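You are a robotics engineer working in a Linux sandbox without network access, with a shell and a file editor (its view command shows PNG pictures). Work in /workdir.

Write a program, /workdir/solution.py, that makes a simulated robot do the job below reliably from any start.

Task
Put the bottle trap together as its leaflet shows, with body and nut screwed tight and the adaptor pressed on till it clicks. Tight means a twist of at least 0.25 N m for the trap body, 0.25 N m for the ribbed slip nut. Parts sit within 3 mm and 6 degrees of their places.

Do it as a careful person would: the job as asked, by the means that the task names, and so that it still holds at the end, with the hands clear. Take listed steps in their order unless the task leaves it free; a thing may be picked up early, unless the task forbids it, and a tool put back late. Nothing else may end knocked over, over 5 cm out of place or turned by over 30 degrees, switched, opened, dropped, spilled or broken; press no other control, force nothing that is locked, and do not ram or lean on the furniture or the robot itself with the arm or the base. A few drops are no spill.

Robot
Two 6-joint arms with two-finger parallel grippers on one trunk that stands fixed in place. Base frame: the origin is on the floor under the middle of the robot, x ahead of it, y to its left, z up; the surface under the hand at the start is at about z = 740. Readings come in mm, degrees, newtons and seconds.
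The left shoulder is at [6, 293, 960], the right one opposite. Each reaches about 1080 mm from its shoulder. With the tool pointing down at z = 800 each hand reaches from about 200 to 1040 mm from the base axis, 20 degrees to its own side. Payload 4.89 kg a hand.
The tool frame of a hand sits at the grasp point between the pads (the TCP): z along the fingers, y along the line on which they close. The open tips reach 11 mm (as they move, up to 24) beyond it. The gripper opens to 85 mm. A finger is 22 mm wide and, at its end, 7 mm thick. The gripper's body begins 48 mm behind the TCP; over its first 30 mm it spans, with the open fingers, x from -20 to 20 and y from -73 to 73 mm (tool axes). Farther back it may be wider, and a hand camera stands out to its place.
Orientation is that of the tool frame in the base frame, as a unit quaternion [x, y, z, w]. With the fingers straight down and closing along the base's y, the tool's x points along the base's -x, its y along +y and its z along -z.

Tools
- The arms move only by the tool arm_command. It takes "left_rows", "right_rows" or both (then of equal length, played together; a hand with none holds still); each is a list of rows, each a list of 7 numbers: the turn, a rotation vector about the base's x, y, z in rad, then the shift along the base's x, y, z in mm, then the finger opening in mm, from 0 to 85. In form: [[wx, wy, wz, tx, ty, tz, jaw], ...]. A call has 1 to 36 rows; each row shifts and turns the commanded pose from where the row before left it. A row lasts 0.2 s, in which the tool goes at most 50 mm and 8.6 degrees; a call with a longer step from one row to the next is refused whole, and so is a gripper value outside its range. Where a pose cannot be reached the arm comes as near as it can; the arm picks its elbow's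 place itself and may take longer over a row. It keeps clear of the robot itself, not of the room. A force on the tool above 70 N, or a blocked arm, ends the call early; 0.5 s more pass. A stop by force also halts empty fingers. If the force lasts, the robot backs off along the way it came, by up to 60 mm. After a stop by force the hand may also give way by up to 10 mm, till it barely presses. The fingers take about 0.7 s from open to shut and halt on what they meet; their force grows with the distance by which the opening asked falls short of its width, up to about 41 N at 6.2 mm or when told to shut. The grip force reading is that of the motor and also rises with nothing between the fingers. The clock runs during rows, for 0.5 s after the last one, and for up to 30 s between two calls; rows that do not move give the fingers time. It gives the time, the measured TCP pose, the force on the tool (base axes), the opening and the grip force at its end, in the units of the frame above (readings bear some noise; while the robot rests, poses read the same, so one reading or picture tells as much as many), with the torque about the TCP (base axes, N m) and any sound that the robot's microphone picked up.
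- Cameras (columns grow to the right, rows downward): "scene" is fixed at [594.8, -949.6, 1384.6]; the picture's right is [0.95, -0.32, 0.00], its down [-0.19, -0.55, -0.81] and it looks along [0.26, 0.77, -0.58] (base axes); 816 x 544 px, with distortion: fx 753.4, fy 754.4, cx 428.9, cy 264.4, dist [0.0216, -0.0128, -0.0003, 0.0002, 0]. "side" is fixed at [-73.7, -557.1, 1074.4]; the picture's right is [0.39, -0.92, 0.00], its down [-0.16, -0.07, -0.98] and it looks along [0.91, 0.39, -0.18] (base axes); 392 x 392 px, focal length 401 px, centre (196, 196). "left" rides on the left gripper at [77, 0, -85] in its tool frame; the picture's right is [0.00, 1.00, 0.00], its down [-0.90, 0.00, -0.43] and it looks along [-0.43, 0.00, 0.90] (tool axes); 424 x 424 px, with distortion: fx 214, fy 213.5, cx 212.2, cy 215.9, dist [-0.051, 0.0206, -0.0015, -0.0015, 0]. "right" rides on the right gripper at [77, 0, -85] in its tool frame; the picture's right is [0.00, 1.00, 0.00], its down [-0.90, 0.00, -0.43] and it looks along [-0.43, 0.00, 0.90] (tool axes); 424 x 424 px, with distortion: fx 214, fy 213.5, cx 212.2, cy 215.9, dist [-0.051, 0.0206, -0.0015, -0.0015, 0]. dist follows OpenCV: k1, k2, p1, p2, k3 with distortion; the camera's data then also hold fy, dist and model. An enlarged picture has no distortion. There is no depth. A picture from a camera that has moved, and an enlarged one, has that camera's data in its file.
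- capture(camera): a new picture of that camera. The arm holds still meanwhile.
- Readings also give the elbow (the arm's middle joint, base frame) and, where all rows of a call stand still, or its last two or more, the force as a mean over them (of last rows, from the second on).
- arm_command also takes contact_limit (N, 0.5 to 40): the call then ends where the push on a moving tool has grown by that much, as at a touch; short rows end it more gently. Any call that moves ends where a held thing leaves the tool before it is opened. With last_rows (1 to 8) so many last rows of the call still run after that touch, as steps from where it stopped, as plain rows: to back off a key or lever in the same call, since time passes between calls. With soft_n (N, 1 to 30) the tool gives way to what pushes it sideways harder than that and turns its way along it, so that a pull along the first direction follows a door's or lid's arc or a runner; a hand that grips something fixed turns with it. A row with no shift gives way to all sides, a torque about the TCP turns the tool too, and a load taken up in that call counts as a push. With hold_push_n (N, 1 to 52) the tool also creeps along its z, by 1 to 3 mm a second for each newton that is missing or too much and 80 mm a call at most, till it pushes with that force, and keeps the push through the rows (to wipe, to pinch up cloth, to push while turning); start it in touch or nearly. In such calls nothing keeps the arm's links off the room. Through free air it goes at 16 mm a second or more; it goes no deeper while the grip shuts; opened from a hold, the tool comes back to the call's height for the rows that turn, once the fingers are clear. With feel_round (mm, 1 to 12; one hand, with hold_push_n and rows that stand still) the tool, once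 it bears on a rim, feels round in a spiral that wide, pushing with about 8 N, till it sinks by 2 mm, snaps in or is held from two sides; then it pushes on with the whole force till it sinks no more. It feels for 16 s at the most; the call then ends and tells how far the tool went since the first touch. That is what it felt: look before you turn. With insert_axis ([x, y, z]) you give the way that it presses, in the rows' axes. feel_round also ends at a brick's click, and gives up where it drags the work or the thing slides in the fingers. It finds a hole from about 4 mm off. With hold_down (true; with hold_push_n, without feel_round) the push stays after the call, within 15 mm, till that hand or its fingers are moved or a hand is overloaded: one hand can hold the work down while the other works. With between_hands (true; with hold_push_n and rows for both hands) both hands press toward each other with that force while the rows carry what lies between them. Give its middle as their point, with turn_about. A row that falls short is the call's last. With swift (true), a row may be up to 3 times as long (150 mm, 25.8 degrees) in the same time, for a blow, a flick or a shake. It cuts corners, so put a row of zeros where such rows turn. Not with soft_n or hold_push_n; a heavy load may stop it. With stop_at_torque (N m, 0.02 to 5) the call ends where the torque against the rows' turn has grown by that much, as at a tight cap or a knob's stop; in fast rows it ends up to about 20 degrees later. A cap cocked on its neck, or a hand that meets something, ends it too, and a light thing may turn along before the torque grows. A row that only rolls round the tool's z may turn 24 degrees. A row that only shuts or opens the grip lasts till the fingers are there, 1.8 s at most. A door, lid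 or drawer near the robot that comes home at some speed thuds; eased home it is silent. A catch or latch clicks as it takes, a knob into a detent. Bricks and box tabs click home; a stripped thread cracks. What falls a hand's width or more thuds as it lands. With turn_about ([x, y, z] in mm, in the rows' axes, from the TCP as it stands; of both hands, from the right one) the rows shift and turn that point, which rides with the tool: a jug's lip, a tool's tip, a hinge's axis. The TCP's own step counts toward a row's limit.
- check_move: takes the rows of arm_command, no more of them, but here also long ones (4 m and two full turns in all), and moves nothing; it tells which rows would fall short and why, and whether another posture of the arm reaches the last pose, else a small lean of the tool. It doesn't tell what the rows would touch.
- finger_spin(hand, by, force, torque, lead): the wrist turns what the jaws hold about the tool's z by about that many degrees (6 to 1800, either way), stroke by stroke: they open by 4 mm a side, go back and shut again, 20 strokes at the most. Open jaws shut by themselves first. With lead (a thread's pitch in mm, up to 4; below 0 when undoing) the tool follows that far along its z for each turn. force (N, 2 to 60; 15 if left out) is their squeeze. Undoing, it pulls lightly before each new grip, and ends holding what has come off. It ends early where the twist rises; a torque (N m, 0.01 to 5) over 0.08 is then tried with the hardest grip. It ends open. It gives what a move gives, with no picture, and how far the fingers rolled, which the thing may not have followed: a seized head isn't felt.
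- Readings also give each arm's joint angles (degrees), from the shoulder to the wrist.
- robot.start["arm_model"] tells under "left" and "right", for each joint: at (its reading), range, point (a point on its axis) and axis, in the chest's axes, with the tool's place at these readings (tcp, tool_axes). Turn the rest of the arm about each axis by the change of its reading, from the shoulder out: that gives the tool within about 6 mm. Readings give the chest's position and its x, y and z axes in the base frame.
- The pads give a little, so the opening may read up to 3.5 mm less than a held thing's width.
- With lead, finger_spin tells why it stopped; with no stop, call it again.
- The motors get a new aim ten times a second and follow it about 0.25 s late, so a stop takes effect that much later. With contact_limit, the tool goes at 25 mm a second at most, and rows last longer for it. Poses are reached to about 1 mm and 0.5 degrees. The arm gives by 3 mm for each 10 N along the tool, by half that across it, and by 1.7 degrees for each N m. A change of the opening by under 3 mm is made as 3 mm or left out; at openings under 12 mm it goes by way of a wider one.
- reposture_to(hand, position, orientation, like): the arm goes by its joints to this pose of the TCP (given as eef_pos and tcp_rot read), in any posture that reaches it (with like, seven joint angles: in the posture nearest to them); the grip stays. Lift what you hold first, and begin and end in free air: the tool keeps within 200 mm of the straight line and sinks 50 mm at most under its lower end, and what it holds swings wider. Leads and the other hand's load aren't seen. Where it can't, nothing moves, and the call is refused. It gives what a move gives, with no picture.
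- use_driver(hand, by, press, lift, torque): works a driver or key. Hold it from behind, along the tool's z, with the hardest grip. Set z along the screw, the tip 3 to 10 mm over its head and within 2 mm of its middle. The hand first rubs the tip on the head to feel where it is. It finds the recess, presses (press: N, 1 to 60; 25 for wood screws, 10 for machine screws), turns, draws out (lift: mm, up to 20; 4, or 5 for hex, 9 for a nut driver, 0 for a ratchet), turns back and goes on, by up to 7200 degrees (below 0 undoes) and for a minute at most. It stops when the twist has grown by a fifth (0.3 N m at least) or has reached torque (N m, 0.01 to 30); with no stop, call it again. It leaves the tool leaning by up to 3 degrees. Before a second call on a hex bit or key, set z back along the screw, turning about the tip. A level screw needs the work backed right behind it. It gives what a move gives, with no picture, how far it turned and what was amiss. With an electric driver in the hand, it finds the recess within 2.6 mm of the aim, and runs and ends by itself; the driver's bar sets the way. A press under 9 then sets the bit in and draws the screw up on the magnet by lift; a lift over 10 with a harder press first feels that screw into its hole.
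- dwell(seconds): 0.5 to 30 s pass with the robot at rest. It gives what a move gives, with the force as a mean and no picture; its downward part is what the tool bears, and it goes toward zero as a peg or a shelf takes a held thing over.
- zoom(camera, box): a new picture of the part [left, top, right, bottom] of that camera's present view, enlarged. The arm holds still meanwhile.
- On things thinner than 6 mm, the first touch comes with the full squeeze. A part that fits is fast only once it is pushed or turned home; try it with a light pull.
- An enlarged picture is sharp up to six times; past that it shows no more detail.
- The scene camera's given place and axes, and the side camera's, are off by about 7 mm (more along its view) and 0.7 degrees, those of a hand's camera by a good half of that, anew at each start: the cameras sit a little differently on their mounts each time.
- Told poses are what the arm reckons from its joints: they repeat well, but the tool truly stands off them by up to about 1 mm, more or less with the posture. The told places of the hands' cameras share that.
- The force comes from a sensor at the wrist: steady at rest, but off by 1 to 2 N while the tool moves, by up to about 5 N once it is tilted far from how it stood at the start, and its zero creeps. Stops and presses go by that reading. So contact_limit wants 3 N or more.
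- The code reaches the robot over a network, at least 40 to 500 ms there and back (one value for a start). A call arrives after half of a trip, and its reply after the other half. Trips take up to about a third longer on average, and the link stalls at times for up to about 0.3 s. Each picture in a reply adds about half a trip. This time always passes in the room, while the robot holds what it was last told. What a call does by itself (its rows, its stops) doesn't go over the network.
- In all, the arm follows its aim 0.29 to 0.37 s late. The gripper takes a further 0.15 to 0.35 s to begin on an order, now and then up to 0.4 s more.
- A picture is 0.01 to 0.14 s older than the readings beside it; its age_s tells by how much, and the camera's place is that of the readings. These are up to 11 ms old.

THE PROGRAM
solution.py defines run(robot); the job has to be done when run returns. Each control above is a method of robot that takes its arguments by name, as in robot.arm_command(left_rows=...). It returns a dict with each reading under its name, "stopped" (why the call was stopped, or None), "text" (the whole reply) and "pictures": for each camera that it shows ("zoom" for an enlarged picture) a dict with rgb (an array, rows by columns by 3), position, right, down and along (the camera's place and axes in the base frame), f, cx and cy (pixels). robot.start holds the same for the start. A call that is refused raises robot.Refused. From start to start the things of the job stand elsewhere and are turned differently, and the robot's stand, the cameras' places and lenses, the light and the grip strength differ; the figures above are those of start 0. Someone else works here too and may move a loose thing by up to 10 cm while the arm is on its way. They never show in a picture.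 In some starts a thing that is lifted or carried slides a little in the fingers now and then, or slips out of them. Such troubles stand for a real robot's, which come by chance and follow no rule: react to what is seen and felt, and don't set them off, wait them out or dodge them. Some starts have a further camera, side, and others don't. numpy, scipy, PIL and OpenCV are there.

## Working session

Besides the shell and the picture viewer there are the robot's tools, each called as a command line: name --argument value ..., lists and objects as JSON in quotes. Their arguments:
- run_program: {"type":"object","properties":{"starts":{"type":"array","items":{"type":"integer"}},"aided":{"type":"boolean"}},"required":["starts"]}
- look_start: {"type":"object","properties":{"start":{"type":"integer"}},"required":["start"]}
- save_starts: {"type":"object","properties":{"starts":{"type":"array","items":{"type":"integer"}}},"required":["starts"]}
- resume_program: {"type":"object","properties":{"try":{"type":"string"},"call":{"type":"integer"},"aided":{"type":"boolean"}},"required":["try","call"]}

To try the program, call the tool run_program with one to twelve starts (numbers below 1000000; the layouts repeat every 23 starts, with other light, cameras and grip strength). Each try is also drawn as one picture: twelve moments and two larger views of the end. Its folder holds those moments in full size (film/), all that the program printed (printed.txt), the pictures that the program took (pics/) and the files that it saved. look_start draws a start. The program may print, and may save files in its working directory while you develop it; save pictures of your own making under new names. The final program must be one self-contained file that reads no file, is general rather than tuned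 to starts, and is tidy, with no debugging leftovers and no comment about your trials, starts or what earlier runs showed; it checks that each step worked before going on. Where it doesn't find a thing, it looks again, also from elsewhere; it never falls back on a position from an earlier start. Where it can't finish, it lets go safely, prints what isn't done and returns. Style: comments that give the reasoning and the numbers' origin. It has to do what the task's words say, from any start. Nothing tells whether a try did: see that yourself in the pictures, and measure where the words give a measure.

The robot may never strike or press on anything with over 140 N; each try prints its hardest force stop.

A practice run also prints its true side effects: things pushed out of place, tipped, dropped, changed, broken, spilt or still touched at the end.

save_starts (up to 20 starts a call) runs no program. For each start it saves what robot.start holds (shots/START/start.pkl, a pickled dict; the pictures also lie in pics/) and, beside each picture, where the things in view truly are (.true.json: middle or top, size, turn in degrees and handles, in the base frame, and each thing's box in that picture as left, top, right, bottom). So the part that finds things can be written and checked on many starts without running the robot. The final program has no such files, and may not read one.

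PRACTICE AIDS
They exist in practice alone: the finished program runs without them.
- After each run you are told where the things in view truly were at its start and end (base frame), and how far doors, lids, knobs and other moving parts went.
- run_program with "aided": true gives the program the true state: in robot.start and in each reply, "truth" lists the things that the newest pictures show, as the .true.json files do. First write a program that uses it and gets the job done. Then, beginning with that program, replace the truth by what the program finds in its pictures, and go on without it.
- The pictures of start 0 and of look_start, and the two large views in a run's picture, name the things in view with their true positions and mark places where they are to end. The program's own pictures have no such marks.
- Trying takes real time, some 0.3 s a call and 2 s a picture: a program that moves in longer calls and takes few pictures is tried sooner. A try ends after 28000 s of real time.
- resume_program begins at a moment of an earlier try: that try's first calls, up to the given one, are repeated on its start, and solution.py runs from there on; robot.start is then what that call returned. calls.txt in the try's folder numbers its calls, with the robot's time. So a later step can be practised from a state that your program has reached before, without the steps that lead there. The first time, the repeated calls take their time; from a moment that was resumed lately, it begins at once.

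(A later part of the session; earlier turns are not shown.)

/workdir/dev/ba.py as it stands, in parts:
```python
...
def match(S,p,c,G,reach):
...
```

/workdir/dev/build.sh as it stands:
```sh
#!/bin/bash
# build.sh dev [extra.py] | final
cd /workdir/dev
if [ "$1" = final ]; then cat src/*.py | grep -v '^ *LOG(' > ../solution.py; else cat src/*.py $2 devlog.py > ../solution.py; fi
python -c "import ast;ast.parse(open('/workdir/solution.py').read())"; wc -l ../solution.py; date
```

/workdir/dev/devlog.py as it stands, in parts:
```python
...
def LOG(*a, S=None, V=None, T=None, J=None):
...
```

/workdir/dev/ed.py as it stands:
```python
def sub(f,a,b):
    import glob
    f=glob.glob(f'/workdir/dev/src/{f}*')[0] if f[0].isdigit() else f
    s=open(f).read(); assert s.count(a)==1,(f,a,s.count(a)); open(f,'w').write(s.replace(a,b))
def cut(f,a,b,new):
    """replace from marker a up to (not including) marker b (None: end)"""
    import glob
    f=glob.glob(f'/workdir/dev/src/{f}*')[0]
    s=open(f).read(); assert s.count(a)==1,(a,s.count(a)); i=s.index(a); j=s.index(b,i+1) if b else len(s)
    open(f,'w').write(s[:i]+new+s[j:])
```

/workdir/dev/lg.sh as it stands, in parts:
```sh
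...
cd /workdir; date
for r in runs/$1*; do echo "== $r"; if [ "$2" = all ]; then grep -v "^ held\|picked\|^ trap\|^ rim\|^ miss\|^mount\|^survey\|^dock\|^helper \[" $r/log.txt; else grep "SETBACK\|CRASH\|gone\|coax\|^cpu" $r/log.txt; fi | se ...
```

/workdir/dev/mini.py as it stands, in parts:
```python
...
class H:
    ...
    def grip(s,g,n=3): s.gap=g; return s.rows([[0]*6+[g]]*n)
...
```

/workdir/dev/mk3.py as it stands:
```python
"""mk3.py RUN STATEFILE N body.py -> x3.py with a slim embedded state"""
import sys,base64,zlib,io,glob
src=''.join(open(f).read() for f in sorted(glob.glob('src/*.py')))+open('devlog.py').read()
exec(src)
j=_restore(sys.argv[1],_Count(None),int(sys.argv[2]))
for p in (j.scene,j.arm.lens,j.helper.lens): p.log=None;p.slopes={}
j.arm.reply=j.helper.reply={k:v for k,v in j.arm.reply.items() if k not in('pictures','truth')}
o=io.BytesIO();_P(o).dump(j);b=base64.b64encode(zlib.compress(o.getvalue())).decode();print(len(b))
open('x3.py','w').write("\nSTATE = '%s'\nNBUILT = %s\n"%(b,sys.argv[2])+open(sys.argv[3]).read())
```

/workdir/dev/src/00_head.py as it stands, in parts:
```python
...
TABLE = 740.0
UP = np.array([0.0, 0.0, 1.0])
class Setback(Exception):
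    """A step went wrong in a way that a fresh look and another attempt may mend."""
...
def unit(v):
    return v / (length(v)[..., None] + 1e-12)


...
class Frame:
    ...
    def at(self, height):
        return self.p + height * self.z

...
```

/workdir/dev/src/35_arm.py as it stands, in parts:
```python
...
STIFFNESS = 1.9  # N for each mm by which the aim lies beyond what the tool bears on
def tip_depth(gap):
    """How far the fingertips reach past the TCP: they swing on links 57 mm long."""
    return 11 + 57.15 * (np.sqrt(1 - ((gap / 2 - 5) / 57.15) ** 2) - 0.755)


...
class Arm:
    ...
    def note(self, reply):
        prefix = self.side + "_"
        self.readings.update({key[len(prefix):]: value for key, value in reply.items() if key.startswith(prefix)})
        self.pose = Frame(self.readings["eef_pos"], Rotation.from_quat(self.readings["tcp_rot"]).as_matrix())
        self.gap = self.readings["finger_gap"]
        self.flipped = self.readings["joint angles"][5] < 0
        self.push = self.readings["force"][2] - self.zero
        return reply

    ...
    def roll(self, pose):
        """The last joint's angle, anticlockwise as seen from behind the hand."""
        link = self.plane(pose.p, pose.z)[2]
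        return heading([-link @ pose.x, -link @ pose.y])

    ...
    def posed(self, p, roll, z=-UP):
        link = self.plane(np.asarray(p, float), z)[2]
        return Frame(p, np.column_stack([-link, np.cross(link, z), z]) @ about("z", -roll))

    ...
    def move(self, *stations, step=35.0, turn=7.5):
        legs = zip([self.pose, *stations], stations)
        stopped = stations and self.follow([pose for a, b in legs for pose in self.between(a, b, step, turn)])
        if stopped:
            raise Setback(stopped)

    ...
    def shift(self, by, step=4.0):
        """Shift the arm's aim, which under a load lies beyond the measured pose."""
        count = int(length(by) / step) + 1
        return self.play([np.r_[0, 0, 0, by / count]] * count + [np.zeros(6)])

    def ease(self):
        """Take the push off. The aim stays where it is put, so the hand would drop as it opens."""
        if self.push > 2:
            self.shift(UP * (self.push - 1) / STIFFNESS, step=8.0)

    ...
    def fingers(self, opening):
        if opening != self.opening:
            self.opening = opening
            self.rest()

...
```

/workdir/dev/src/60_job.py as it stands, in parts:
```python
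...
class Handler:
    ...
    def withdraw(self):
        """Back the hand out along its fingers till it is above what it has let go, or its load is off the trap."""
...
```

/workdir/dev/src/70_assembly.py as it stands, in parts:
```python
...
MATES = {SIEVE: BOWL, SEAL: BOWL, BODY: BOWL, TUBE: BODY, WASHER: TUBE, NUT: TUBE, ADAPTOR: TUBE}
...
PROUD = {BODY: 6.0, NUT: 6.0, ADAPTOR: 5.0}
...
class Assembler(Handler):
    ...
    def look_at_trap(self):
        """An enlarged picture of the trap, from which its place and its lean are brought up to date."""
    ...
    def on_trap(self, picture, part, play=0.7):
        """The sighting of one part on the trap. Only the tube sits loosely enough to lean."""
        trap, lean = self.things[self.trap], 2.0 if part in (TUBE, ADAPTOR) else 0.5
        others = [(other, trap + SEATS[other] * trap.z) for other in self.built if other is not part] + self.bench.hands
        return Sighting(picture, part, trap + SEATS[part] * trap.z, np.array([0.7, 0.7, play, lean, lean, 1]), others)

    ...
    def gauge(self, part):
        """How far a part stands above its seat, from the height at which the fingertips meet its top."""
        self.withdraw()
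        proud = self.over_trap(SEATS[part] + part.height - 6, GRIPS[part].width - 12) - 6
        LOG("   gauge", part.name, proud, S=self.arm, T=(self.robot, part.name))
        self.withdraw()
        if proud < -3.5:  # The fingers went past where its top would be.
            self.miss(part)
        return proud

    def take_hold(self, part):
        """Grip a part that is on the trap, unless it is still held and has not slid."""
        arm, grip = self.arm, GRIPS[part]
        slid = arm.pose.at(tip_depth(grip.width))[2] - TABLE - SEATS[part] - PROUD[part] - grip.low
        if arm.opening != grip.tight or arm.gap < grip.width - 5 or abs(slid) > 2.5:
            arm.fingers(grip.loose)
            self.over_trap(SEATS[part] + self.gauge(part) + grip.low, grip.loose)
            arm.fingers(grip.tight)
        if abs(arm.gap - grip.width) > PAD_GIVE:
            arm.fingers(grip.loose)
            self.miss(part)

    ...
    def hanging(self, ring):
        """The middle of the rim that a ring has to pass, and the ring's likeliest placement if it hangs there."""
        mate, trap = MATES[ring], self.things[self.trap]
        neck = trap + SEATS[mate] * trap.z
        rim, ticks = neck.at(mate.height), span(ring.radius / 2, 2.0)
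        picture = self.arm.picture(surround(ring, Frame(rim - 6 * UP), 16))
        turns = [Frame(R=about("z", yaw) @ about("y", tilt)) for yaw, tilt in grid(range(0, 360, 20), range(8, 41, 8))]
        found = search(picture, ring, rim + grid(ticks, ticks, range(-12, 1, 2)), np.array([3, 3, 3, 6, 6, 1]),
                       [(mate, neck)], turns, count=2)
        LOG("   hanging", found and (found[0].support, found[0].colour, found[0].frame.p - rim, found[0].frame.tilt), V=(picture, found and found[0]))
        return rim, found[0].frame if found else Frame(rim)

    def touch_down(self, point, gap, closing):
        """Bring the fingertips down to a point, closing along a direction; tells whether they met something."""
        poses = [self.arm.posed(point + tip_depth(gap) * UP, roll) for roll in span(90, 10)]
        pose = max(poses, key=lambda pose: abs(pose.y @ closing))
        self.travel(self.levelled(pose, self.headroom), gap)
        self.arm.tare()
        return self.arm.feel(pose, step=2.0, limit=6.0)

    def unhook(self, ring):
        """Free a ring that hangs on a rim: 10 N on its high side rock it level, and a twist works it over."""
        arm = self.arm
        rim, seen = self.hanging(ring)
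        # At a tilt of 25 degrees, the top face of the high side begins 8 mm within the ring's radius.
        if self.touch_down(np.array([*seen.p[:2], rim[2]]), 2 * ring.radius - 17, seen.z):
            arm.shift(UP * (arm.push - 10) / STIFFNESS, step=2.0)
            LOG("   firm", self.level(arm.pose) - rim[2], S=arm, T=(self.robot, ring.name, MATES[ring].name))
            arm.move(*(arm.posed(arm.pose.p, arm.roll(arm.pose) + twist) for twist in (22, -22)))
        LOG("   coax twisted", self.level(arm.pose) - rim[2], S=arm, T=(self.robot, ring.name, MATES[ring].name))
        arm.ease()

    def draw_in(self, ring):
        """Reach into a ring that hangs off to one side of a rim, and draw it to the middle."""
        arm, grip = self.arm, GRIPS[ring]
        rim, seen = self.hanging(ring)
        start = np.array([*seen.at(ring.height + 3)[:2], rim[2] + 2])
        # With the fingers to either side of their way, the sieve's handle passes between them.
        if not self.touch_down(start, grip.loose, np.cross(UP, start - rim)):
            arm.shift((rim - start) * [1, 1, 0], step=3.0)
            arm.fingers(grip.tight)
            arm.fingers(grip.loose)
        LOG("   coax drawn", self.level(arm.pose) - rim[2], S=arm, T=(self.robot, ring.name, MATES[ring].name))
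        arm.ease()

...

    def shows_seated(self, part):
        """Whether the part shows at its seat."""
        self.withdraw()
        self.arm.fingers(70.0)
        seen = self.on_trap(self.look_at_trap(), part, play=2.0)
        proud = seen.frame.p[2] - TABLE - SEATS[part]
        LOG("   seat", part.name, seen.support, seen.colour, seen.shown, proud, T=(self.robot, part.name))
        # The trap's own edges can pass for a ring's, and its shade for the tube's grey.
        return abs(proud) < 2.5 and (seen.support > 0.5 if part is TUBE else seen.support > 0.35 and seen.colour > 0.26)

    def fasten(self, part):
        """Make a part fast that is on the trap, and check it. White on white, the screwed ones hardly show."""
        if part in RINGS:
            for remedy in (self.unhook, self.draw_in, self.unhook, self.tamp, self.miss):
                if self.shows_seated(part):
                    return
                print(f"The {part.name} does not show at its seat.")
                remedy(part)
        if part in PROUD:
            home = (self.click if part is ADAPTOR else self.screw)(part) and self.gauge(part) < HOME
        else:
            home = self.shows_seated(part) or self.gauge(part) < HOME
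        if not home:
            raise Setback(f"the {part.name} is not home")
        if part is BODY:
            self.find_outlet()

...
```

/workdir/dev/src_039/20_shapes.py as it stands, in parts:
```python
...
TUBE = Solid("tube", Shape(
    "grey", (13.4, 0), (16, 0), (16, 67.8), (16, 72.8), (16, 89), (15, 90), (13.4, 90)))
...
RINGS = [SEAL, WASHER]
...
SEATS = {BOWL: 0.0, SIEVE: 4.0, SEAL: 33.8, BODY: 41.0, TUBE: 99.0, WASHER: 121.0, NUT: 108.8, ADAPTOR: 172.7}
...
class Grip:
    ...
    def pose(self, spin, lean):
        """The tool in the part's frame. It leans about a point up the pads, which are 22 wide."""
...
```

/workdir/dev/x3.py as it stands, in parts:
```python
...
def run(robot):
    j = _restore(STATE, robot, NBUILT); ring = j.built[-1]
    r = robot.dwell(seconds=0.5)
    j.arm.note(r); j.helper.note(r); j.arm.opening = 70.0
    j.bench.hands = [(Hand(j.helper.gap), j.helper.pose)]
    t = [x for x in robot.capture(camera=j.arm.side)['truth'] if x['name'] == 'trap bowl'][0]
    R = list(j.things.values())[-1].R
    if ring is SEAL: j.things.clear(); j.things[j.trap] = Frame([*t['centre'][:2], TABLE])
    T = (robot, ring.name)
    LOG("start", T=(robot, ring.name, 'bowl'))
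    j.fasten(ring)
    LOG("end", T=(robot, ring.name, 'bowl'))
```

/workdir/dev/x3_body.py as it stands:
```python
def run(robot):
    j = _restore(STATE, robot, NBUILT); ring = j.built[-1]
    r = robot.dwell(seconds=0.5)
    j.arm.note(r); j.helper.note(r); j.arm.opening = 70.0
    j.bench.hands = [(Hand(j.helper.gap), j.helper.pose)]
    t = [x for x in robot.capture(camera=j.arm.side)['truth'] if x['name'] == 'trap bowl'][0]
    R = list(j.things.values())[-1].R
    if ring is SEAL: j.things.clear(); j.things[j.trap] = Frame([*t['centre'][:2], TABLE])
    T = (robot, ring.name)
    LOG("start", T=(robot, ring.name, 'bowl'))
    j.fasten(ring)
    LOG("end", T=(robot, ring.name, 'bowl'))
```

```bash
cd /workdir; for r in runs/053_*; do echo "== $r"; ls $r | grep state | tr '\n' ' '; echo; grep -h "seat seal\|seat washer\|hanging\|firm\|coax\|SETBACK" $r/log.txt | sed 's/the force on the tool chang/touch/; s/ Tz[-0-9.]*//' | cut -c1-190 | head -24; done
```

```text
== runs/053_start2041
state116_3.pkl state134_3.pkl state165_4.pkl state177_4.pkl state199_5.pkl state203_5.pkl state222_6.pkl state279_5.pkl state280_5.pkl state292_6.pkl state344_5.pkl state345_5.pkl state357_6.pkl state405_5.pkl state406_5.pkl state418_6.pkl state45_1.pkl state466_5.pkl state467_5.pkl state479_6.pkl state527_5.pkl state528_5.pkl state540_6.pkl state589_5.pkl state590_5.pkl state602_6.pkl state650_5.pkl state651_5.pkl state663_6.pkl state711_5.pkl state712_5.pkl state724_6.pkl state772_5.pkl state82_2.pkl state86_2.pkl 
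 seat seal 0.29 0.26 0.53 -0.21 {seal [462, 325] y-45.0 t22 [775, 811]}
 hanging (0.62 0.49 [ 1.65 0.19 -8.37] 21.93) v17
 firm 3.19 | #127 t264 z824.0 F[-2.3, 0.3, 10.2] g44.4/2   {bowl [460, 324] y127.0 t0 [740, 796]} {seal [462, 325] y-43.0 t3 [792, 803]}
 coax twisted -1.00 | #129 t267 z819.8 F[0.5, 0.3, 0.3] g43.6/0   {bowl [460, 324] y127.0 t0 [740, 796]} {seal [461, 324] y-33.0 t0 [774, 781]}
 seat seal 0.59 0.39 0.45 -1.05 {seal [461, 324] y-33.0 t0 [774, 781]}
 seat washer 0.33 0.00 0.59 -0.69 {washer [457, 322] y20.0 t27 [914, 942]}
 hanging (0.70 0.92 [-0.22 -1.36 -6.7 ] 26.27) v38
 firm 5.09 | #231 t491 z958.9 F[0.8, 1.9, 8.4] g22.8/1   {tube [459, 323] y-25.0 t0 [839, 929]} {washer [456, 321] y21.0 t0 [929, 936]}
 coax twisted 5.51 | #233 t494 z959.3 F[0.3, 2.9, 9.7] g23.2/1   {tube [460, 322] y-32.0 t1 [839, 929]} {washer [457, 319] y14.0 t1 [928, 936]}
 seat washer 0.31 0.00 0.59 -0.16 {washer [457, 321] y9.0 t35 [909, 944]}
 hanging (0.66 0.76 [-1.4 -2.54 -7.77] 34.80) v40
 coax drawn 1.72 | #246 t513 z955.5 F[-0.7, 0.5, 0.3] g0.0/30   {tube [460, 324] y-32.0 t0 [839, 929]} {washer [458, 322] y12.0 t28 [912, 942]}
 seat washer 0.35 0.00 0.59 -0.84 {washer [457, 322] y11.0 t31 [910, 943]}
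 hanging (0.81 0.91 [-1.22 -0.61 -7.18] 27.47) v42
 firm 5.47 | #256 t526 z959.3 F[0.7, 1.9, 7.4] g23.2/1   {tube [459, 323] y-32.0 t1 [839, 929]} {washer [455, 320] y15.0 t1 [928, 936]}
 coax twisted 5.75 | #258 t529 z959.6 F[0.4, 3.3, 9.7] g23.6/1   {tube [459, 321] y-37.0 t1 [839, 930]} {washer [456, 318] y8.0 t2 [928, 936]}
 seat washer 0.29 0.00 0.59 0.28 {washer [457, 322] y3.0 t35 [909, 944]}
 coax tamp | #267 t542 z952.9 F[-0.8, 0.6, -0.6] g36.4/1  touch  {washer [456, 322] y2.0 t36 [909, 944]}
 coax tamp | #273 t553 z938.5 F[-1.1, 0.3, 1.1] g36.4/0  touch  {washer [455, 317] y0.0 t53 [901, 948]}
 seat washer 0.28 0.00 0.59 -0.03 {washer [455, 317] y0.0 t53 [901, 948]}
SETBACK the washer is not on the trap | #279 t558 z968.1 F[-0.7, 1, -0.8] g70.4/0   {washer [455, 317] y0.0 t53 [901, 948]}
 seat washer 0.25 0.00 0.52 -1.21 {washer [455, 317] y0.0 t53 [901, 948]}
 hanging (0.22 0.15 [ 1.87 -1.84 -11.91] 31.66) v46
 firm 7.03 | #300 t597 z960.8 F[-1.2, 1.9, 7.5] g22.4/1   {tube [460, 323] y-38.0 t0 [839, 929]} {washer [454, 316] y4.0 t48 [902, 946]}
== runs/053_start2042
state101_3.pkl state105_3.pkl state143_3.pkl state154_3.pkl state188_3.pkl state199_3.pkl state234_3.pkl state245_3.pkl state276_3.pkl state287_3.pkl state321_3.pkl state332_3.pkl state364_3.pkl state375_3.pkl state411_3.pkl state422_3.pkl state459_3.pkl state470_3.pkl state505_3.pkl state59_1.pkl state80_2.pkl state84_2.pkl 
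 seat seal 0.42 0.27 0.53 0.05 {seal [738, -159] y71.0 t26 [771, 814]}
SETBACK the body catches on its way down | #143 t299 z896.9 F[-0.4, 0.4, -1.1] g38.7/30   {body [747, -150] y52.0 t0 [808, 888]}
SETBACK the body catches on its way down | #188 t374 z896.3 F[-0.5, 0.5, -1] g38.7/25   {body [747, -150] y52.0 t0 [808, 888]}
SETBACK the body catches on its way down | #234 t449 z896.4 F[-0.2, 1, -1.3] g38.7/25   {body [748, -150] y52.0 t0 [808, 888]}
SETBACK the body catches on its way down | #276 t518 z895.9 F[0.3, 0.5, -0.5] g38.7/24   {body [747, -150] y51.0 t0 [808, 888]}
SETBACK the body catches on its way down | #321 t592 z896.2 F[-0.3, 0.8, -0.7] g38.7/24   {body [748, -150] y51.0 t0 [808, 888]}
SETBACK the body catches on its way down | #364 t663 z897.0 F[-0.3, 0.8, -0.7] g38.7/25   {body [747, -150] y51.0 t0 [808, 889]}
SETBACK the body catches on its way down | #411 t739 z896.3 F[-0.2, 0.6, -1] g38.7/25   {body [748, -151] y51.0 t0 [808, 889]}
SETBACK the body catches on its way down | #459 t816 z896.1 F[-0.6, 0.7, -0.6] g38.7/24   {body [747, -150] y51.0 t0 [808, 888]}
SETBACK the body catches on its way down | #505 t890 z895.8 F[-0.2, 0.5, -0.5] g38.7/24   {body [747, -150] y51.0 t1 [808, 889]}
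== runs/053_start2043
state101_3.pkl state117_3.pkl state120_3.pkl state121_3.pkl state158_4.pkl state170_4.pkl state190_5.pkl state194_5.pkl state212_6.pkl state253_6.pkl state274_7.pkl state282_7.pkl state302_8.pkl state45_1.pkl state81_2.pkl state85_2.pkl 
 seat seal 0.33 0.32 0.53 -0.27 {seal [783, -252] y134.0 t21 [775, 811]}
 hanging (0.59 0.64 [-0.15 0.82 -6.17] 21.01) v18
 firm 2.08 | #110 t215 z822.9 F[-1.8, -1.3, 9.3] g44.0/2   {bowl [783, -254] y-20.0 t0 [740, 796]} {seal [784, -252] y132.0 t0 [794, 802]}
 coax twisted -2.60 | #112 t218 z818.2 F[-0.3, -0.3, -1] g43.6/0   {bowl [783, -254] y-20.0 t0 [740, 796]} {seal [783, -254] y138.0 t0 [774, 781]}
 seat seal 0.50 0.44 0.53 1.49 {seal [783, -254] y138.0 t0 [774, 781]}
SETBACK something has been moved | #120 t226 z871.1 F[-0.1, -0.2, -0.1] g55.5/0   {body [946, -212] y-171.0 t0 [740, 820]}
 seat washer 0.46 0.00 0.55 0.16 {washer [784, -255] y-42.0 t28 [914, 940]}
 hanging (0.76 0.65 [ 0.66 -0.91 -5.4 ] 28.09) v39
 firm 4.80 | #221 t462 z958.6 F[-2.2, 0.7, 7.8] g23.2/1   {tube [783, -254] y120.0 t1 [839, 929]} {washer [786, -256] y-43.0 t3 [927, 936]}
 coax twisted 5.00 | #223 t465 z958.8 F[-2.2, -0.1, 8.1] g23.2/0   {tube [785, -253] y113.0 t2 [839, 930]} {washer [788, -255] y-52.0 t3 [927, 936]}
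 seat washer 0.43 0.00 0.55 -0.14 {washer [784, -255] y-53.0 t27 [915, 939]}
 hanging (0.74 0.76 [ 0.69 -0.72 -5.54] 26.87) v41
 coax drawn 2.20 | #236 t483 z956.0 F[-0.5, -0.2, -0.4] g0.0/23   {tube [783, -253] y113.0 t0 [839, 929]} {washer [784, -255] y-52.0 t21 [916, 938]}
 seat washer 0.40 0.00 0.59 0.37 {washer [784, -255] y-52.0 t21 [916, 938]}
 hanging (0.77 0.63 [ 0.25 -0.64 -5.77] 21.33) v43
 firm 3.76 | #246 t496 z957.6 F[-1.3, 1.5, 7.4] g23.2/1   {tube [783, -254] y113.0 t0 [839, 929]} {washer [784, -255] y-53.0 t4 [924, 935]}
 coax twisted -0.40 | #248 t499 z953.4 F[-0.2, -0.1, 0] g22.8/0   {tube [783, -254] y114.0 t0 [839, 929]} {washer [783, -254] y-51.0 t0 [861, 868]}
 seat washer 0.74 0.93 0.58 -0.41 {washer [783, -254] y-51.0 t0 [861, 868]}
== runs/053_start2044
state100_3.pkl state104_3.pkl state156_3.pkl state167_3.pkl state204_3.pkl state215_3.pkl state244_4.pkl state256_4.pkl state276_5.pkl state280_5.pkl state297_6.pkl state314_6.pkl state332_7.pkl state340_7.pkl state359_8.pkl state60_1.pkl state81_2.pkl state85_2.pkl 
 seat seal 0.36 0.29 0.54 0.02 {seal [695, -201] y-115.0 t21 [775, 810]}
SETBACK the body catches on its way down | #156 t304 z896.7 F[-0.2, -0.7, -1] g38.4/26   {body [685, -192] y142.0 t0 [808, 889]}
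SETBACK the body catches on its way down | #204 t373 z896.8 F[-0.1, -0.3, -1.1] g38.8/27   {body [686, -192] y142.0 t2 [807, 890]}
 seat washer 0.40 0.00 0.59 0.24 {washer [697, -199] y-128.0 t21 [915, 936]}
 hanging (0.75 0.96 [ 0. -0.16 -6.88] 19.76) v54
 firm -0.52 | #306 t600 z953.3 F[-0.4, -0.2, 1.6] g23.2/0   {tube [697, -200] y84.0 t1 [839, 929]} {washer [697, -200] y-126.0 t13 [861, 877]}
 coax twisted 0.12 | #308 t603 z953.9 F[-0.8, -0.6, 2.7] g23.2/0   {tube [699, -197] y83.0 t4 [839, 931]} {washer [698, -198] y-127.0 t14 [861, 879]}
 seat washer 0.66 0.90 0.55 0.34 {washer [698, -200] y-127.0 t1 [861, 869]}
== runs/053_start2045
state127_4.pkl state139_4.pkl state159_5.pkl state163_5.pkl state180_6.pkl state196_6.pkl state214_7.pkl state222_7.pkl state242_8.pkl state44_1.pkl state64_2.pkl state68_2.pkl state83_3.pkl state96_3.pkl 
 seat seal 0.29 0.20 0.52 0.39 {seal [620, -276] y130.0 t20 [774, 810]}
 hanging (0.31 0.34 [ 0.01 -1.68 -13.17] 16.89) v14
 coax twisted -2.00 | #91 t189 z818.8 F[0.2, -0.4, 0] g43.3/0   {bowl [618, -276] y87.0 t0 [740, 796]} {seal [618, -275] y134.0 t0 [774, 781]}
 seat seal 0.55 0.36 0.52 -0.60 {seal [619, -275] y134.0 t0 [774, 781]}
 seat washer 0.35 0.00 0.59 -1.01 {washer [620, -275] y15.0 t22 [914, 939]}
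 hanging (0.68 0.69 [ 0.34 0.04 -5.88] 22.40) v35
 firm 3.41 | #189 t396 z957.2 F[-1.6, -1.1, 8.2] g23.7/2   {tube [619, -275] y-111.0 t0 [839, 929]} {washer [620, -274] y16.0 t5 [924, 935]}
 coax twisted -0.39 | #191 t399 z953.4 F[0.3, -0.2, 0] g23.3/0   {tube [619, -275] y-109.0 t0 [839, 929]} {washer [619, -275] y6.0 t0 [861, 868]}
 seat washer 0.57 0.94 0.58 -0.04 {washer [619, -275] y6.0 t0 [861, 868]}
== runs/053_start3010
state101_3.pkl state114_3.pkl state148_4.pkl state172_4.pkl state191_5.pkl state195_5.pkl state214_6.pkl state218_6.pkl state237_7.pkl state245_7.pkl state263_8.pkl state60_1.pkl state81_2.pkl state85_2.pkl 
 seat seal 0.26 0.25 0.52 -0.28 {seal [696, -203] y-117.0 t19 [778, 808]}
 hanging (0.33 0.37 [ 1.39 0.03 -13.06] 12.96) v15
 coax twisted -1.59 | #109 t237 z819.2 F[0.2, -0.2, 0.3] g43.6/0   {bowl [695, -203] y-20.0 t0 [740, 796]} {seal [694, -202] y-115.0 t0 [774, 781]}
 seat seal 0.58 0.42 0.52 -0.75 {seal [694, -202] y-115.0 t0 [774, 781]}
 seat washer 0.68 0.95 0.58 -0.90 {washer [693, -202] y-141.0 t0 [861, 868]}
```

```bash
cd /workdir; cat > /tmp/d.py <<'E'
import glob,re
rows=[]
for f in sorted(glob.glob('runs/*/log.txt')):
    if int(f[5:8])<25: continue
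    for l in open(f):
        m=re.match(r' seat seal ([\d.]+) ([\d.]+) ([\d.]+) (-?[\d.]+)(?: \{seal .* t(\d+) \[(\d+), (\d+)\])?',l)
        if m: rows.append((f[5:-8],*map(float,m.groups()[:4]),m.group(7) and int(m.group(7))))
for name,sel in (('seated',lambda t:t and 778<t<786),('hung',lambda t:t and t>=786),('off',lambda t:t and t<=778),('unknown',lambda t:not t)):
    r=sorted((round(a+b,2),a,b) for _,a,b,c,d,t in rows if sel(t))
    print(name,len(r),r[:14] if name=='seated' else r[-14:] if name!='unknown' else r[:40])
E
python /tmp/d.py
```

```text
seated 75 [(0.58, 0.13, 0.45), (0.72, 0.17, 0.55), (0.75, 0.18, 0.57), (0.78, 0.44, 0.34), (0.79, 0.19, 0.6), (0.79, 0.21, 0.58), (0.82, 0.2, 0.62), (0.82, 0.22, 0.6), (0.84, 0.21, 0.63), (0.86, 0.25, 0.61), (0.87, 0.52, 0.35), (0.88, 0.46, 0.42), (0.88, 0.51, 0.37), (0.9, 0.24, 0.66)]
hung 36 [(0.5, 0.3, 0.2), (0.51, 0.26, 0.25), (0.51, 0.29, 0.22), (0.52, 0.3, 0.22), (0.55, 0.29, 0.26), (0.55, 0.3, 0.25), (0.56, 0.3, 0.26), (0.57, 0.3, 0.27), (0.61, 0.3, 0.31), (0.65, 0.33, 0.32), (0.65, 0.36, 0.29), (0.67, 0.28, 0.39), (0.69, 0.42, 0.27), (0.76, 0.42, 0.34)]
off 0 []
unknown 0 []
```

```bash
cd /workdir; cat >> /tmp/d.py <<'E'
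print()
for r in rows:
    if r[5] and ((r[5]<786 and (r[1]<0.5 or r[2]<0.36)) or (r[5]>=786 and r[1]>0.32)): print(r)
E
python /tmp/d.py | tail -n +5; cat dev/t_ring2.py | head -50
```

```text
('028_start14', 0.24, 0.66, 0.53, -0.53, 782)
('029_start15', 0.25, 0.7, 0.47, 0.04, 781)
('029_start40', 0.33, 0.78, 0.51, -0.16, 781)
('030_start38', 0.25, 0.61, 0.53, -0.56, 781)
('030_start40', 0.22, 0.75, 0.53, 0.14, 781)
('031_start46', 0.21, 0.63, 0.46, -0.33, 781)
('031_start47', 0.28, 0.71, 0.53, 0.1, 781)
('031_start48', 0.24, 0.66, 0.52, -0.38, 781)
('031_start50', 0.13, 0.45, 0.52, -0.22, 781)
('031_start51', 0.26, 0.75, 0.52, 0.48, 781)
('031_start52', 0.22, 0.6, 0.53, -0.62, 781)
('032_start55', 0.29, 0.84, 0.52, 0.25, 781)
('032_start56', 0.24, 0.7, 0.51, 0.34, 781)
('033_start57', 0.19, 0.6, 0.53, -0.14, 781)
('033_start58', 0.26, 0.68, 0.53, 0.26, 781)
('033_start59', 0.31, 0.77, 0.52, -0.66, 781)
('033_start62', 0.26, 0.7, 0.53, -0.3, 781)
('033_start64', 0.2, 0.62, 0.51, 0.16, 782)
('033_start65', 0.18, 0.57, 0.49, -0.72, 781)
('033_start66', 0.17, 0.55, 0.49, -0.89, 781)
('033_start67', 0.21, 0.58, 0.53, -0.48, 781)
('034_start73', 0.46, 0.42, 0.47, -0.1, 781)
('038_start2001', 0.44, 0.34, 0.53, 0.94, 781)
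('038_start2011', 0.49, 0.42, 0.52, -0.53, 781)
('045_start3015', 0.52, 0.35, 0.53, -0.63, 781)
('050_start12', 0.67, 0.35, 0.58, 0.85, 781)
('050_start3', 0.38, 0.04, 0.51, -2.08, 815)
('050_start3', 0.34, 0.02, 0.52, -0.51, 792)
('050_start3', 0.37, 0.04, 0.51, -2.14, 794)
('050_start3', 0.34, 0.02, 0.52, -0.34, 795)
('050_start3', 0.39, 0.04, 0.51, -2.28, 796)
('050_start3', 0.34, 0.02, 0.52, -0.23, 796)
('050_start3', 0.4, 0.07, 0.51, -2.25, 797)
('050_start3', 0.33, 0.02, 0.52, -0.23, 797)
('050_start3', 0.39, 0.05, 0.51, -2.2, 798)
('050_start3', 0.33, 0.02, 0.52, -0.44, 798)
('050_start3', 0.4, 0.06, 0.51, -2.26, 798)
('050_start3', 0.33, 0.01, 0.52, -0.09, 798)
('050_start3', 0.38, 0.05, 0.51, -2.12, 798)
('050_start3', 0.34, 0.01, 0.52, -0.24, 798)
('050_start41', 0.42, 0.34, 0.53, -0.6, 787)
('053_start2042', 0.42, 0.27, 0.53, 0.05, 814)
('053_start2043', 0.33, 0.32, 0.53, -0.27, 811)
('053_start2044', 0.36, 0.29, 0.54, 0.02, 810)
from lib import *
import re
def vpic(f):
    v=pickle.load(open(f,'rb'));tool=Frame(*v['tool']);cam=Frame(*v['cam']);hand=Hand(v['gap']);eye=tool.into(cam.p)
    return Picture(dict(f=v['f'],cx=v['c'][0]+.5,cy=v['c'][1]+.5,rgb=v['rgb']),cam,lambda p:hand.hides(tool.into(p),eye)),Frame(*v['frame']),tool
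if __name__=='__main__':
  out=[];ims=[]
  for f in sorted(glob.glob('/workdir/runs/0*/log.txt')):
    d=os.path.dirname(f)
    if int(d.split('/')[-1][:3])<28: continue
    L=open(f).read().split('\n');rim=None
    vec=lambda l:np.array(re.search(r'\[([^\]]*)\]',l).group(1).split(),float)
    vf=lambda l:d+'/'+re.search(r' (v\d+)',l).group(1)+'.pkl'
    for k,l in enumerate(L):
        if l.startswith(' rim'): rim=vec(l);tv=vf(L[k-1])
        if l.startswith(' held washer'): hv=vf(l)
        if l.startswith('put washer') and not L[k+1].startswith('put') and os.path.exists(hv):
            s=re.search(r'seat \w+ .*?\{\w+ \[.*?\] y\S+ t(\d+) \[(\d+), (\d+)\]',' '.join(L[k+1:k+6]))
            if not s: continue
            ok=int(s.group(3))<870
            _,trap,_=vpic(tv);p,ring,tool=vpic(hv)
            top=trap.p+rim;foot=trap.at(SEATS[TUBE]);g=Frame(foot,swing(UP,unit(top-foot)));g=g+(top-g.at(90))
            s2=Sighting(p,TUBE,g,np.array([1,1,.3,1.5,1.5,1]),[(WASHER,ring)],pivot=90.)
            e1=(vec(l)-rim)*[1,1,0]@tool.R;e2=(vec(l)+trap.p-s2.frame.at(90))*[1,1,0]@tool.R
            out.append((*e1[:2],*e2[:2],ok,s2.support,tool.into(ring.p)[2]-tip_depth(13.6),angle(ring.z,-tool.z)))
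            if not ok: print(d[-13:],np.array(out[-1]));ims.append(overlay(p,[(TUBE,s2.frame),(WASHER,ring)],400,crop=False))
  o=np.array(out);ok=o[:,4]>0
  print('ok mean',o[ok].mean(0),'\nsd',o[ok].std(0));print(np.sort(length(o[ok,2:4])));sheet(ims,3)
```

```bash
cd /workdir/dev; cat > /tmp/e.py <<'E'
import sys; sys.path.insert(0,'/workdir/dev')
from ed import *
sub('70','''        mate, trap = MATES[ring], self.things[self.trap]
        neck =''','''        self.withdraw()
        self.arm.fingers(70.0)
        mate, trap = MATES[ring], self.things[self.trap]
        neck =''')
cut('70','    def unhook(self, ring):','    def draw_in(','''    def unhook(self, ring):
        """Free a ring that hangs on a rim; tells whether the fingertips end on the bare rim.

        10 N on its high side rock it level, and twisting it toward that side works it over.
        """
        arm = self.arm
        rim, seen = self.hanging(ring)
        # At a tilt of 25 degrees, the top face of the high side begins 8 mm within the ring's radius.
        if self.touch_down(np.array([*seen.p[:2], rim[2] + 1]), 2 * ring.radius - 17, seen.z):
            arm.shift(UP * (arm.push - 10) / STIFFNESS, step=2.0)
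            LOG("   firm", arm.tips - rim[2], S=arm, T=(self.robot, ring.name, MATES[ring].name))
        for twist in (22, -44, 44, -44):
            if arm.tips > rim[2] + 2:
                arm.move(arm.posed(arm.pose.p - 1.5 * unit(seen.z * [1, 1, 0]), arm.roll(arm.pose) + twist))
                LOG("   coax twisted", arm.tips - rim[2], S=arm, T=(self.robot, ring.name, MATES[ring].name))
        bare = arm.tips < rim[2] + 2
        arm.ease()
        return bare

''')
cut('70','    def shows_seated(self, part):','        if part in PROUD:\n            home =','''    def shows_seated(self, part, support=0.5):
        """Whether the part shows at its seat. The trap's own edges can pass for up to 0.45 of the part's."""
        self.withdraw()
        self.arm.fingers(70.0)
        seen = self.on_trap(self.look_at_trap(), part, play=2.0)
        proud = seen.frame.p[2] - TABLE - SEATS[part]
        LOG("   seat", part.name, seen.support, seen.colour, seen.shown, proud, T=(self.robot, part.name))
        # The tube's grey tells nothing, since it is much like the trap's shade.
        return abs(proud) < 2.5 and seen.support > support and (part is TUBE or seen.colour > 0.26)

    def seat(self, ring):
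        """See a ring to its seat: off the rim, should it have caught there, and then down the neck."""
        for _ in range(5):
            if self.shows_seated(ring):
                return
            print(f"The {ring.name} does not show clearly at its seat.")
            if self.unhook(ring):
                break
            self.draw_in(ring)
        else:
            raise Setback(f"the {ring.name} hangs on the rim")
        for remedy in (self.tamp, self.miss):
            if self.shows_seated(ring, 0.35):  # Less will do now that the rim has been felt to be bare.
                return
            remedy(ring)

    def fasten(self, part):
        """Make a part fast that is on the trap, and check it. White on white, the screwed ones hardly show."""
        if part in RINGS:
            return self.seat(part)
''')
sub('35','''        self.flipped = self.readings''','''        self.tips = self.pose.at(tip_depth(self.gap))[2]  # their height
        self.flipped = self.readings''')
sub('70','''slid = arm.pose.at(tip_depth(grip.width))[2] - TABLE''','''slid = arm.tips - TABLE''')
E
python /tmp/e.py; python mk3.py ../runs/053_start2041/state222_6.pkl 6 x3_body.py && ./build.sh dev x3.py; sed -n 220,224p ../runs/053_start2041/calls.txt | cut -c1-150
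```

```text
13192
1934 ../solution.py
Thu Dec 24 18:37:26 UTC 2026
220 475.6 s arm_command
221 476.7 s arm_command
222 478.5 s arm_command
223 479.7 s arm_command
224 481.8 s arm_command
```

```bash
cd /workdir/dev; sed -i 's/j.arm.opening = 70.0/j.arm.opening = j.arm.opening if j.arm.gap < 60 else 70.0/' x3_body.py; python mk3.py ../runs/053_start2041/state222_6.pkl 6 x3_body.py && ./build.sh dev x3.py
```

```text
13192
1934 ../solution.py
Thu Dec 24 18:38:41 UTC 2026
```

resume_program --try "053_start2041" --call 222 --aided true

```text
start 2041: the program crashed; ended at 527 s after 37 calls; force stops 0; side effects: trap bowl is still touched; picture: runs/054_start2041/film.png
truly, at the start (base frame, mm): trap bowl middle [757.0, 336.0, 768.0], turned 128.0 degrees; scrap sieve middle [609.0, 458.0, 775.0], turned -96.0 degrees; bowl seal middle [732.0, 477.0, 743.0], turned 70.0 degrees; inlet tube middle [602.0, 211.0, 785.0], turned -31.0 degrees; tube washer middle [710.0, 258.0, 743.0], turned 7.0 degrees; trap body middle [536.0, 424.0, 780.0], turned -96.0 degrees; ribbed slip nut middle [618.0, 379.0, 752.0], turned 158.0 degrees; waste adaptor middle [530.0, 231.0, 758.0], turned -9.0 degrees; wooden linen tray middle [680.0, 30.0, 751.0], turned -90.0 degrees; hand towel middle [612.0, -183.0, 760.0], its own corners [[706.0, -142.0, 741.0], [619.0, -99.0, 741.0], [503.0, -292.0, 741.0], [610.0, -159.0, 768.0]], 24% lying open
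truly, at the end (base frame, mm): trap bowl middle [460.0, 324.0, 768.0], turned 126.0 degrees; scrap sieve middle [460.0, 324.0, 779.0], turned -175.0 degrees; bowl seal middle [461.0, 324.0, 777.0], turned -33.0 degrees; inlet tube middle [461.0, 324.0, 884.0], turned -31.0 degrees; tube washer middle [450.0, 310.0, 913.0], turned -32.0 degrees; trap body middle [474.0, 324.0, 821.0], turned 1.0 degrees; ribbed slip nut middle [618.0, 379.0, 752.0], turned 158.0 degrees; waste adaptor middle [530.0, 231.0, 758.0], turned -9.0 degrees; wooden linen tray middle [680.0, 30.0, 751.0], turned -90.0 degrees
The washer does not show clearly at its seat.
Traceback (most recent call last):
  File "solution.py", line 1932, in run
    try: _run(_Count(robot))
         ~~~~^^^^^^^^^^^^^^^
  File "solution.py", line 1873, in run
    j.fasten(ring)
    ~~~~~~~~^^^^^^
  File "solution.py", line 1798, in fasten
    return self.seat(part)
           ~~~~~~~~~^^^^^^
  File "solution.py", line 1793, in seat
    remedy(ring)
    ~~~~~~^^^^^^
  File "solution.py", line 1647, in miss
    raise Setback(f"the {part.name} is not on the trap")
<run_path>.Setback: the washer is not on the trap
```

```bash
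cd /workdir; cp dev/final_039.py solution.py; cat runs/054_start2041/log.txt | sed 's/the force on the tool chang/touch/; s/ Tz[-0-9.]*//' | cut -c1-220 | head -40; ls runs/054_start2041/pics
```

```text
start {bowl [460, 324] y126.0 t0 [740, 796]} {washer [457, 322] y20.0 t26 [914, 941]}
 trap (0.20 0.42 0.99 [-0.31 -0.44 -0.06] 0.32) v1
 seat washer 0.34 0.00 0.59 -0.67 {washer [457, 322] y20.0 t27 [914, 942]}
 hanging (0.51 0.91 [ 0.55 -1.56 -7.22] 30.21) v2
 firm 4.96 | #13 t493 z958.6 F[0, 1.5, 8.3] g22.8/1   {tube [460, 323] y-25.0 t0 [839, 929]} {washer [457, 319] y25.0 t8 [923, 937]}
 coax twisted 2.06 | #15 t495 z955.7 F[-0.1, 0.5, 0.3] g22.8/0   {tube [460, 324] y-25.0 t0 [839, 929]} {washer [457, 320] y20.0 t39 [907, 945]}
 coax twisted 1.96 | #17 t497 z955.6 F[-1, 0, 0.1] g22.8/0   {tube [459, 325] y-30.0 t2 [839, 930]} {washer [457, 324] y16.0 t35 [909, 944]}
 trap (0.15 0.40 1.00 [-0.28 0.21 -0.05] 0.28) v3
 seat washer 0.31 0.00 0.59 -0.41 {washer [456, 321] y15.0 t37 [908, 945]}
 coax tamp | #25 t510 z953.7 F[-0.8, 0.2, 0.1] g36.8/2  touch  {washer [456, 321] y15.0 t37 [909, 944]}
 coax tamp | #31 t521 z925.4 F[-0.5, 0.5, 0.5] g35.6/0  touch  {washer [450, 311] y-26.0 t82 [888, 941]}
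 trap (0.16 0.41 0.98 [-0.81 -0.32 -0.02] 0.37) v4
 seat washer 0.32 0.03 0.59 0.28 {washer [450, 310] y-32.0 t86 [887, 939]}
CRASH Traceback (most recent call last): File "solution.py", line 1932, in run try: _run(_Count(robot)) ~~~~^^^^^^^^^^^^^^^ File "solution.py", line 1873, in run j.fasten(ring) ~~~~~~~~^^^^^^ File "solution.py", line 179
261_left.json
261_left.png
262_left.json
262_left.png
265_zoom.json
265_zoom.png
266_left.json
266_left.png
269_zoom.json
269_zoom.png
274_left.json
274_left.png
276_left.json
276_left.png
278_left.json
278_left.png
281_zoom.json
281_zoom.png
282_left.json
282_left.png
286_left.json
286_left.png
293_left.json
293_left.png
297_zoom.json
297_zoom.png
298_left.json
298_left.png
```

```bash
cd /workdir; python - <<'E'
from PIL import Image
d='runs/054_start2041/pics/'
fs=['269_zoom','274_left','276_left','278_left','281_zoom','297_zoom']
W=Image.new('RGB',(1500,1000))
for k,f in enumerate(fs):
    im=Image.open(d+f+'.png').convert('RGB')
    if 'left' in f: im=im.crop((132,160,292,320))
    W.paste(im.resize((500,500),Image.LANCZOS),(k%3*500,k//3*500))
W.save('dev/m1.png')
E
```

```text
(no output)
```

View /workdir/dev/m1.png

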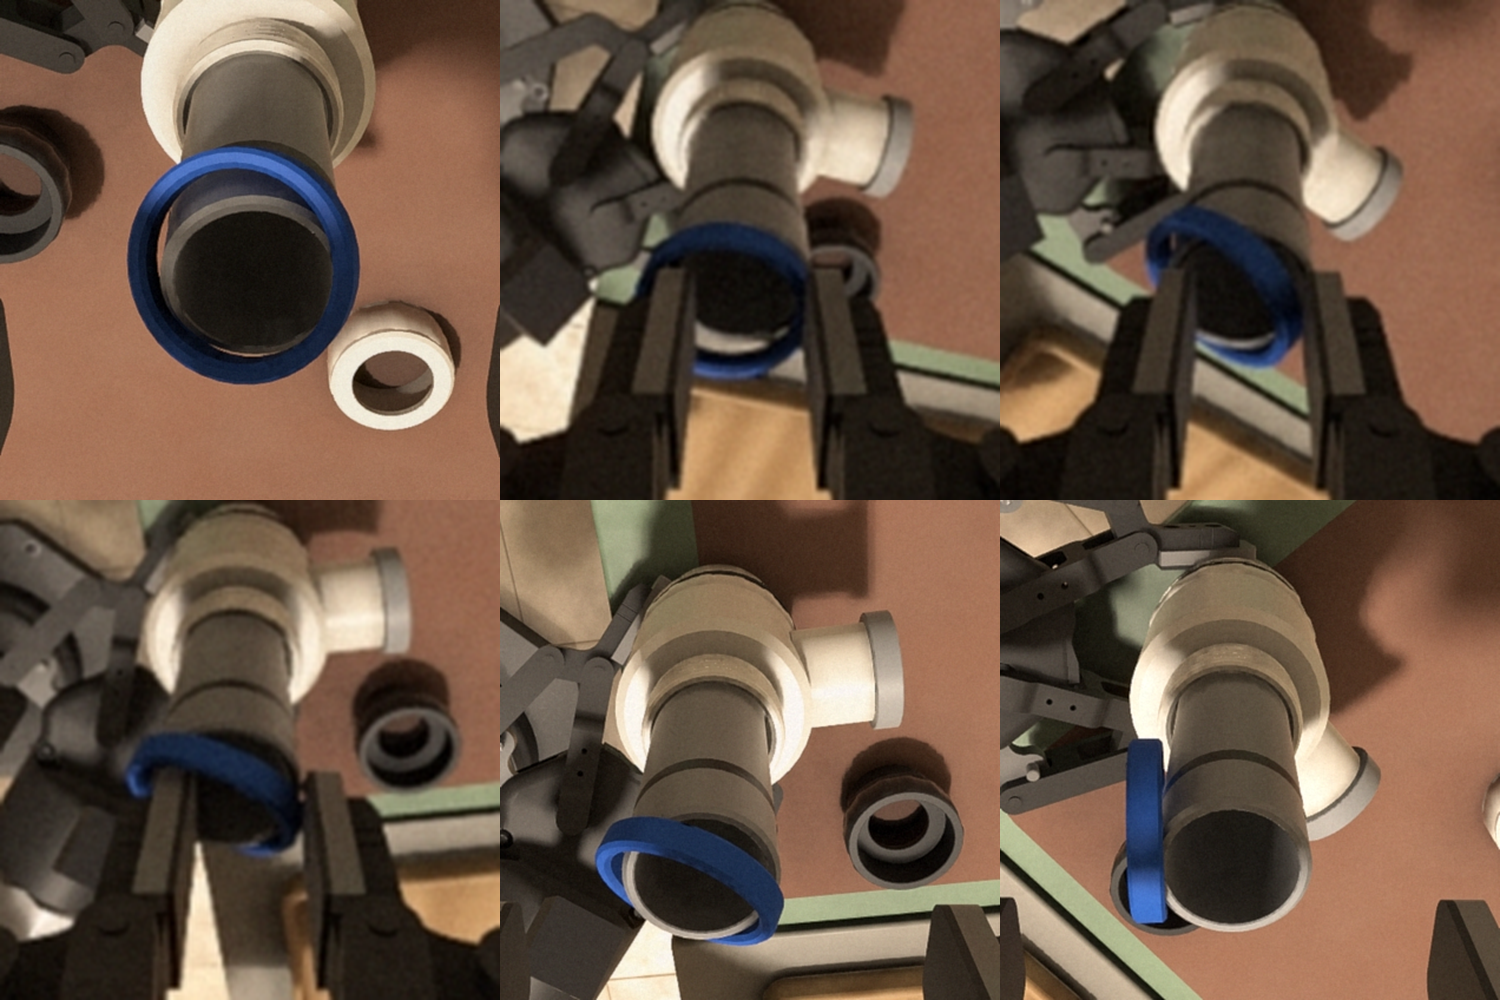

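```bash
cd /workdir/dev; cat > /tmp/e.py <<'E'
import sys; sys.path.insert(0,'/workdir/dev')
from ed import *
cut('70','    def unhook(self, ring):','    def draw_in(','''    def unhook(self, ring):
        """Feel for a ring on the rim, and free it; tells whether it was there.

        10 N on its high side rock it level, and twisting it toward that side works it over.
        """
        arm = self.arm
        rim, seen = self.hanging(ring)
        # A tilt brings the ring's top face in toward its middle, so the fingers cover 8 mm within its radius.
        if not self.touch_down(np.array([*seen.at(ring.height)[:2], rim[2] + 2]), 2 * (ring.radius - 8), seen.z):
            return False
        arm.shift(UP * (arm.push - 10) / STIFFNESS, step=2.0)
        LOG("   firm", arm.tips - rim[2], S=arm, T=(self.robot, ring.name, MATES[ring].name))
        for twist in (22, -44, 44, -44):
            if arm.tips > rim[2] + 2:
                arm.move(arm.posed(arm.pose.p - 1.5 * unit(seen.z * [1, 1, 0]), arm.roll(arm.pose) + twist))
                LOG("   coax twisted", arm.tips - rim[2], S=arm, T=(self.robot, ring.name, MATES[ring].name))
        arm.ease()
        return True

''')
sub('70','''        for _ in range(5):
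            if self.shows_seated(ring):
                return
            print(f"The {ring.name} does not show clearly at its seat.")
            if self.unhook(ring):
                break
            self.draw_in(ring)
''','''        for count in range(5):
            if self.shows_seated(ring):
                return
            print(f"The {ring.name} does not show clearly at its seat.")
            if count:
                self.draw_in(ring)
            if not self.unhook(ring):
                break
''')
E
python /tmp/e.py; python mk3.py ../runs/053_start2041/state222_6.pkl 6 x3_body.py && ./build.sh dev x3.py
```

```text
13192
1935 ../solution.py
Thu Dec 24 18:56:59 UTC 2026
```

resume_program --try "053_start2041" --call 222 --aided true

```text
start 2041: the program ran to its end; ended at 534 s after 47 calls; force stops 0; side effects: trap bowl is still touched; picture: runs/055_start2041/film.png
truly, at the start (base frame, mm): trap bowl middle [757.0, 336.0, 768.0], turned 128.0 degrees; scrap sieve middle [609.0, 458.0, 775.0], turned -96.0 degrees; bowl seal middle [732.0, 477.0, 743.0], turned 70.0 degrees; inlet tube middle [602.0, 211.0, 785.0], turned -31.0 degrees; tube washer middle [710.0, 258.0, 743.0], turned 7.0 degrees; trap body middle [536.0, 424.0, 780.0], turned -96.0 degrees; ribbed slip nut middle [618.0, 379.0, 752.0], turned 158.0 degrees; waste adaptor middle [530.0, 231.0, 758.0], turned -9.0 degrees; wooden linen tray middle [680.0, 30.0, 751.0], turned -90.0 degrees; hand towel middle [612.0, -183.0, 760.0], its own corners [[706.0, -142.0, 741.0], [619.0, -99.0, 741.0], [503.0, -292.0, 741.0], [610.0, -159.0, 768.0]], 24% lying open
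truly, at the end (base frame, mm): trap bowl middle [460.0, 324.0, 768.0], turned 126.0 degrees; bowl seal middle [461.0, 324.0, 777.0], turned -33.0 degrees; inlet tube middle [459.0, 324.0, 884.0], turned -42.0 degrees; tube washer middle [459.0, 325.0, 864.0], turned -12.0 degrees; trap body middle [474.0, 324.0, 821.0], turned 1.0 degrees; ribbed slip nut middle [618.0, 379.0, 752.0], turned 158.0 degrees; waste adaptor middle [530.0, 231.0, 758.0], turned -9.0 degrees; wooden linen tray middle [680.0, 30.0, 751.0], turned -90.0 degrees
The washer does not show clearly at its seat.
The washer does not show clearly at its seat.
```

```bash
cd /workdir; cat > dev/ll.sh <<'E'
#!/bin/bash
cat /workdir/runs/$1*/log.txt | grep -v "^ trap" | sed 's/the force on the tool chang/touch/; s/ Tz[-0-9.]*//; s/ y-*[0-9.]*//g' | cut -c1-200 | head -${2:-40}
E
chmod +x dev/ll.sh; dev/ll.sh 055
```

```text
start {bowl [460, 324] t0 [740, 796]} {washer [457, 322] t26 [914, 941]}
 seat washer 0.32 0.00 0.59 -0.68 {washer [457, 322] t27 [914, 942]}
 hanging (0.72 0.91 [-0.15 -1.35 -6.9 ] 26.84) v2
 firm 5.63 | #12 t492 z959.2 F[0.9, 1.6, 8.3] g24.0/1   {tube [459, 323] t0 [839, 929]} {washer [455, 321] t1 [928, 936]}
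 coax twisted 5.83 | #14 t493 z959.4 F[1.6, 0.5, 7.6] g24.0/2   {tube [458, 325] t1 [839, 929]} {washer [455, 322] t1 [928, 936]}
 coax twisted 5.71 | #16 t496 z959.3 F[-0.5, 0.9, 7.3] g23.6/0   {tube [460, 324] t1 [839, 929]} {washer [457, 324] t0 [928, 936]}
 coax twisted 5.53 | #18 t498 z959.1 F[-0.8, 0.6, 7.4] g24.0/1   {tube [461, 324] t1 [839, 930]} {washer [459, 322] t0 [928, 936]}
 coax twisted 5.81 | #20 t500 z959.4 F[-0.4, 0.5, 7.1] g23.6/0   {tube [461, 324] t3 [838, 930]} {washer [459, 324] t0 [928, 936]}
 seat washer 0.27 0.00 0.59 0.03 {washer [457, 324] t25 [914, 939]}
 hanging (0.39 0.76 [ 0.86 -2.6 -12.43] 24.21) v4
 coax drawn 1.82 | #33 t518 z955.6 F[-0.2, 0.6, -0.1] g0.0/30   {tube [459, 324] t0 [839, 929]} {washer [458, 324] t25 [914, 939]}
 hanging (0.43 0.90 [ 0.29 0.06 -6.83] 36.44) v5
 firm 1.52 | #41 t531 z955.1 F[-0.4, 0.9, -0.2] g23.6/0   {tube [459, 324] t0 [839, 929]} {washer [459, 325] t0 [861, 868]}
 seat washer 0.51 0.90 0.54 0.69 {washer [459, 325] t0 [861, 868]}
end {bowl [460, 324] t0 [740, 796]} {washer [459, 325] t0 [861, 868]}
cpu 1.89
```

```bash
cd /workdir/dev; python mk3.py ../runs/053_start3010/state114_3.pkl 3 x3_body.py && ./build.sh dev x3.py
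```

```text
13724
1935 ../solution.py
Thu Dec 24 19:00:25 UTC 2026
```

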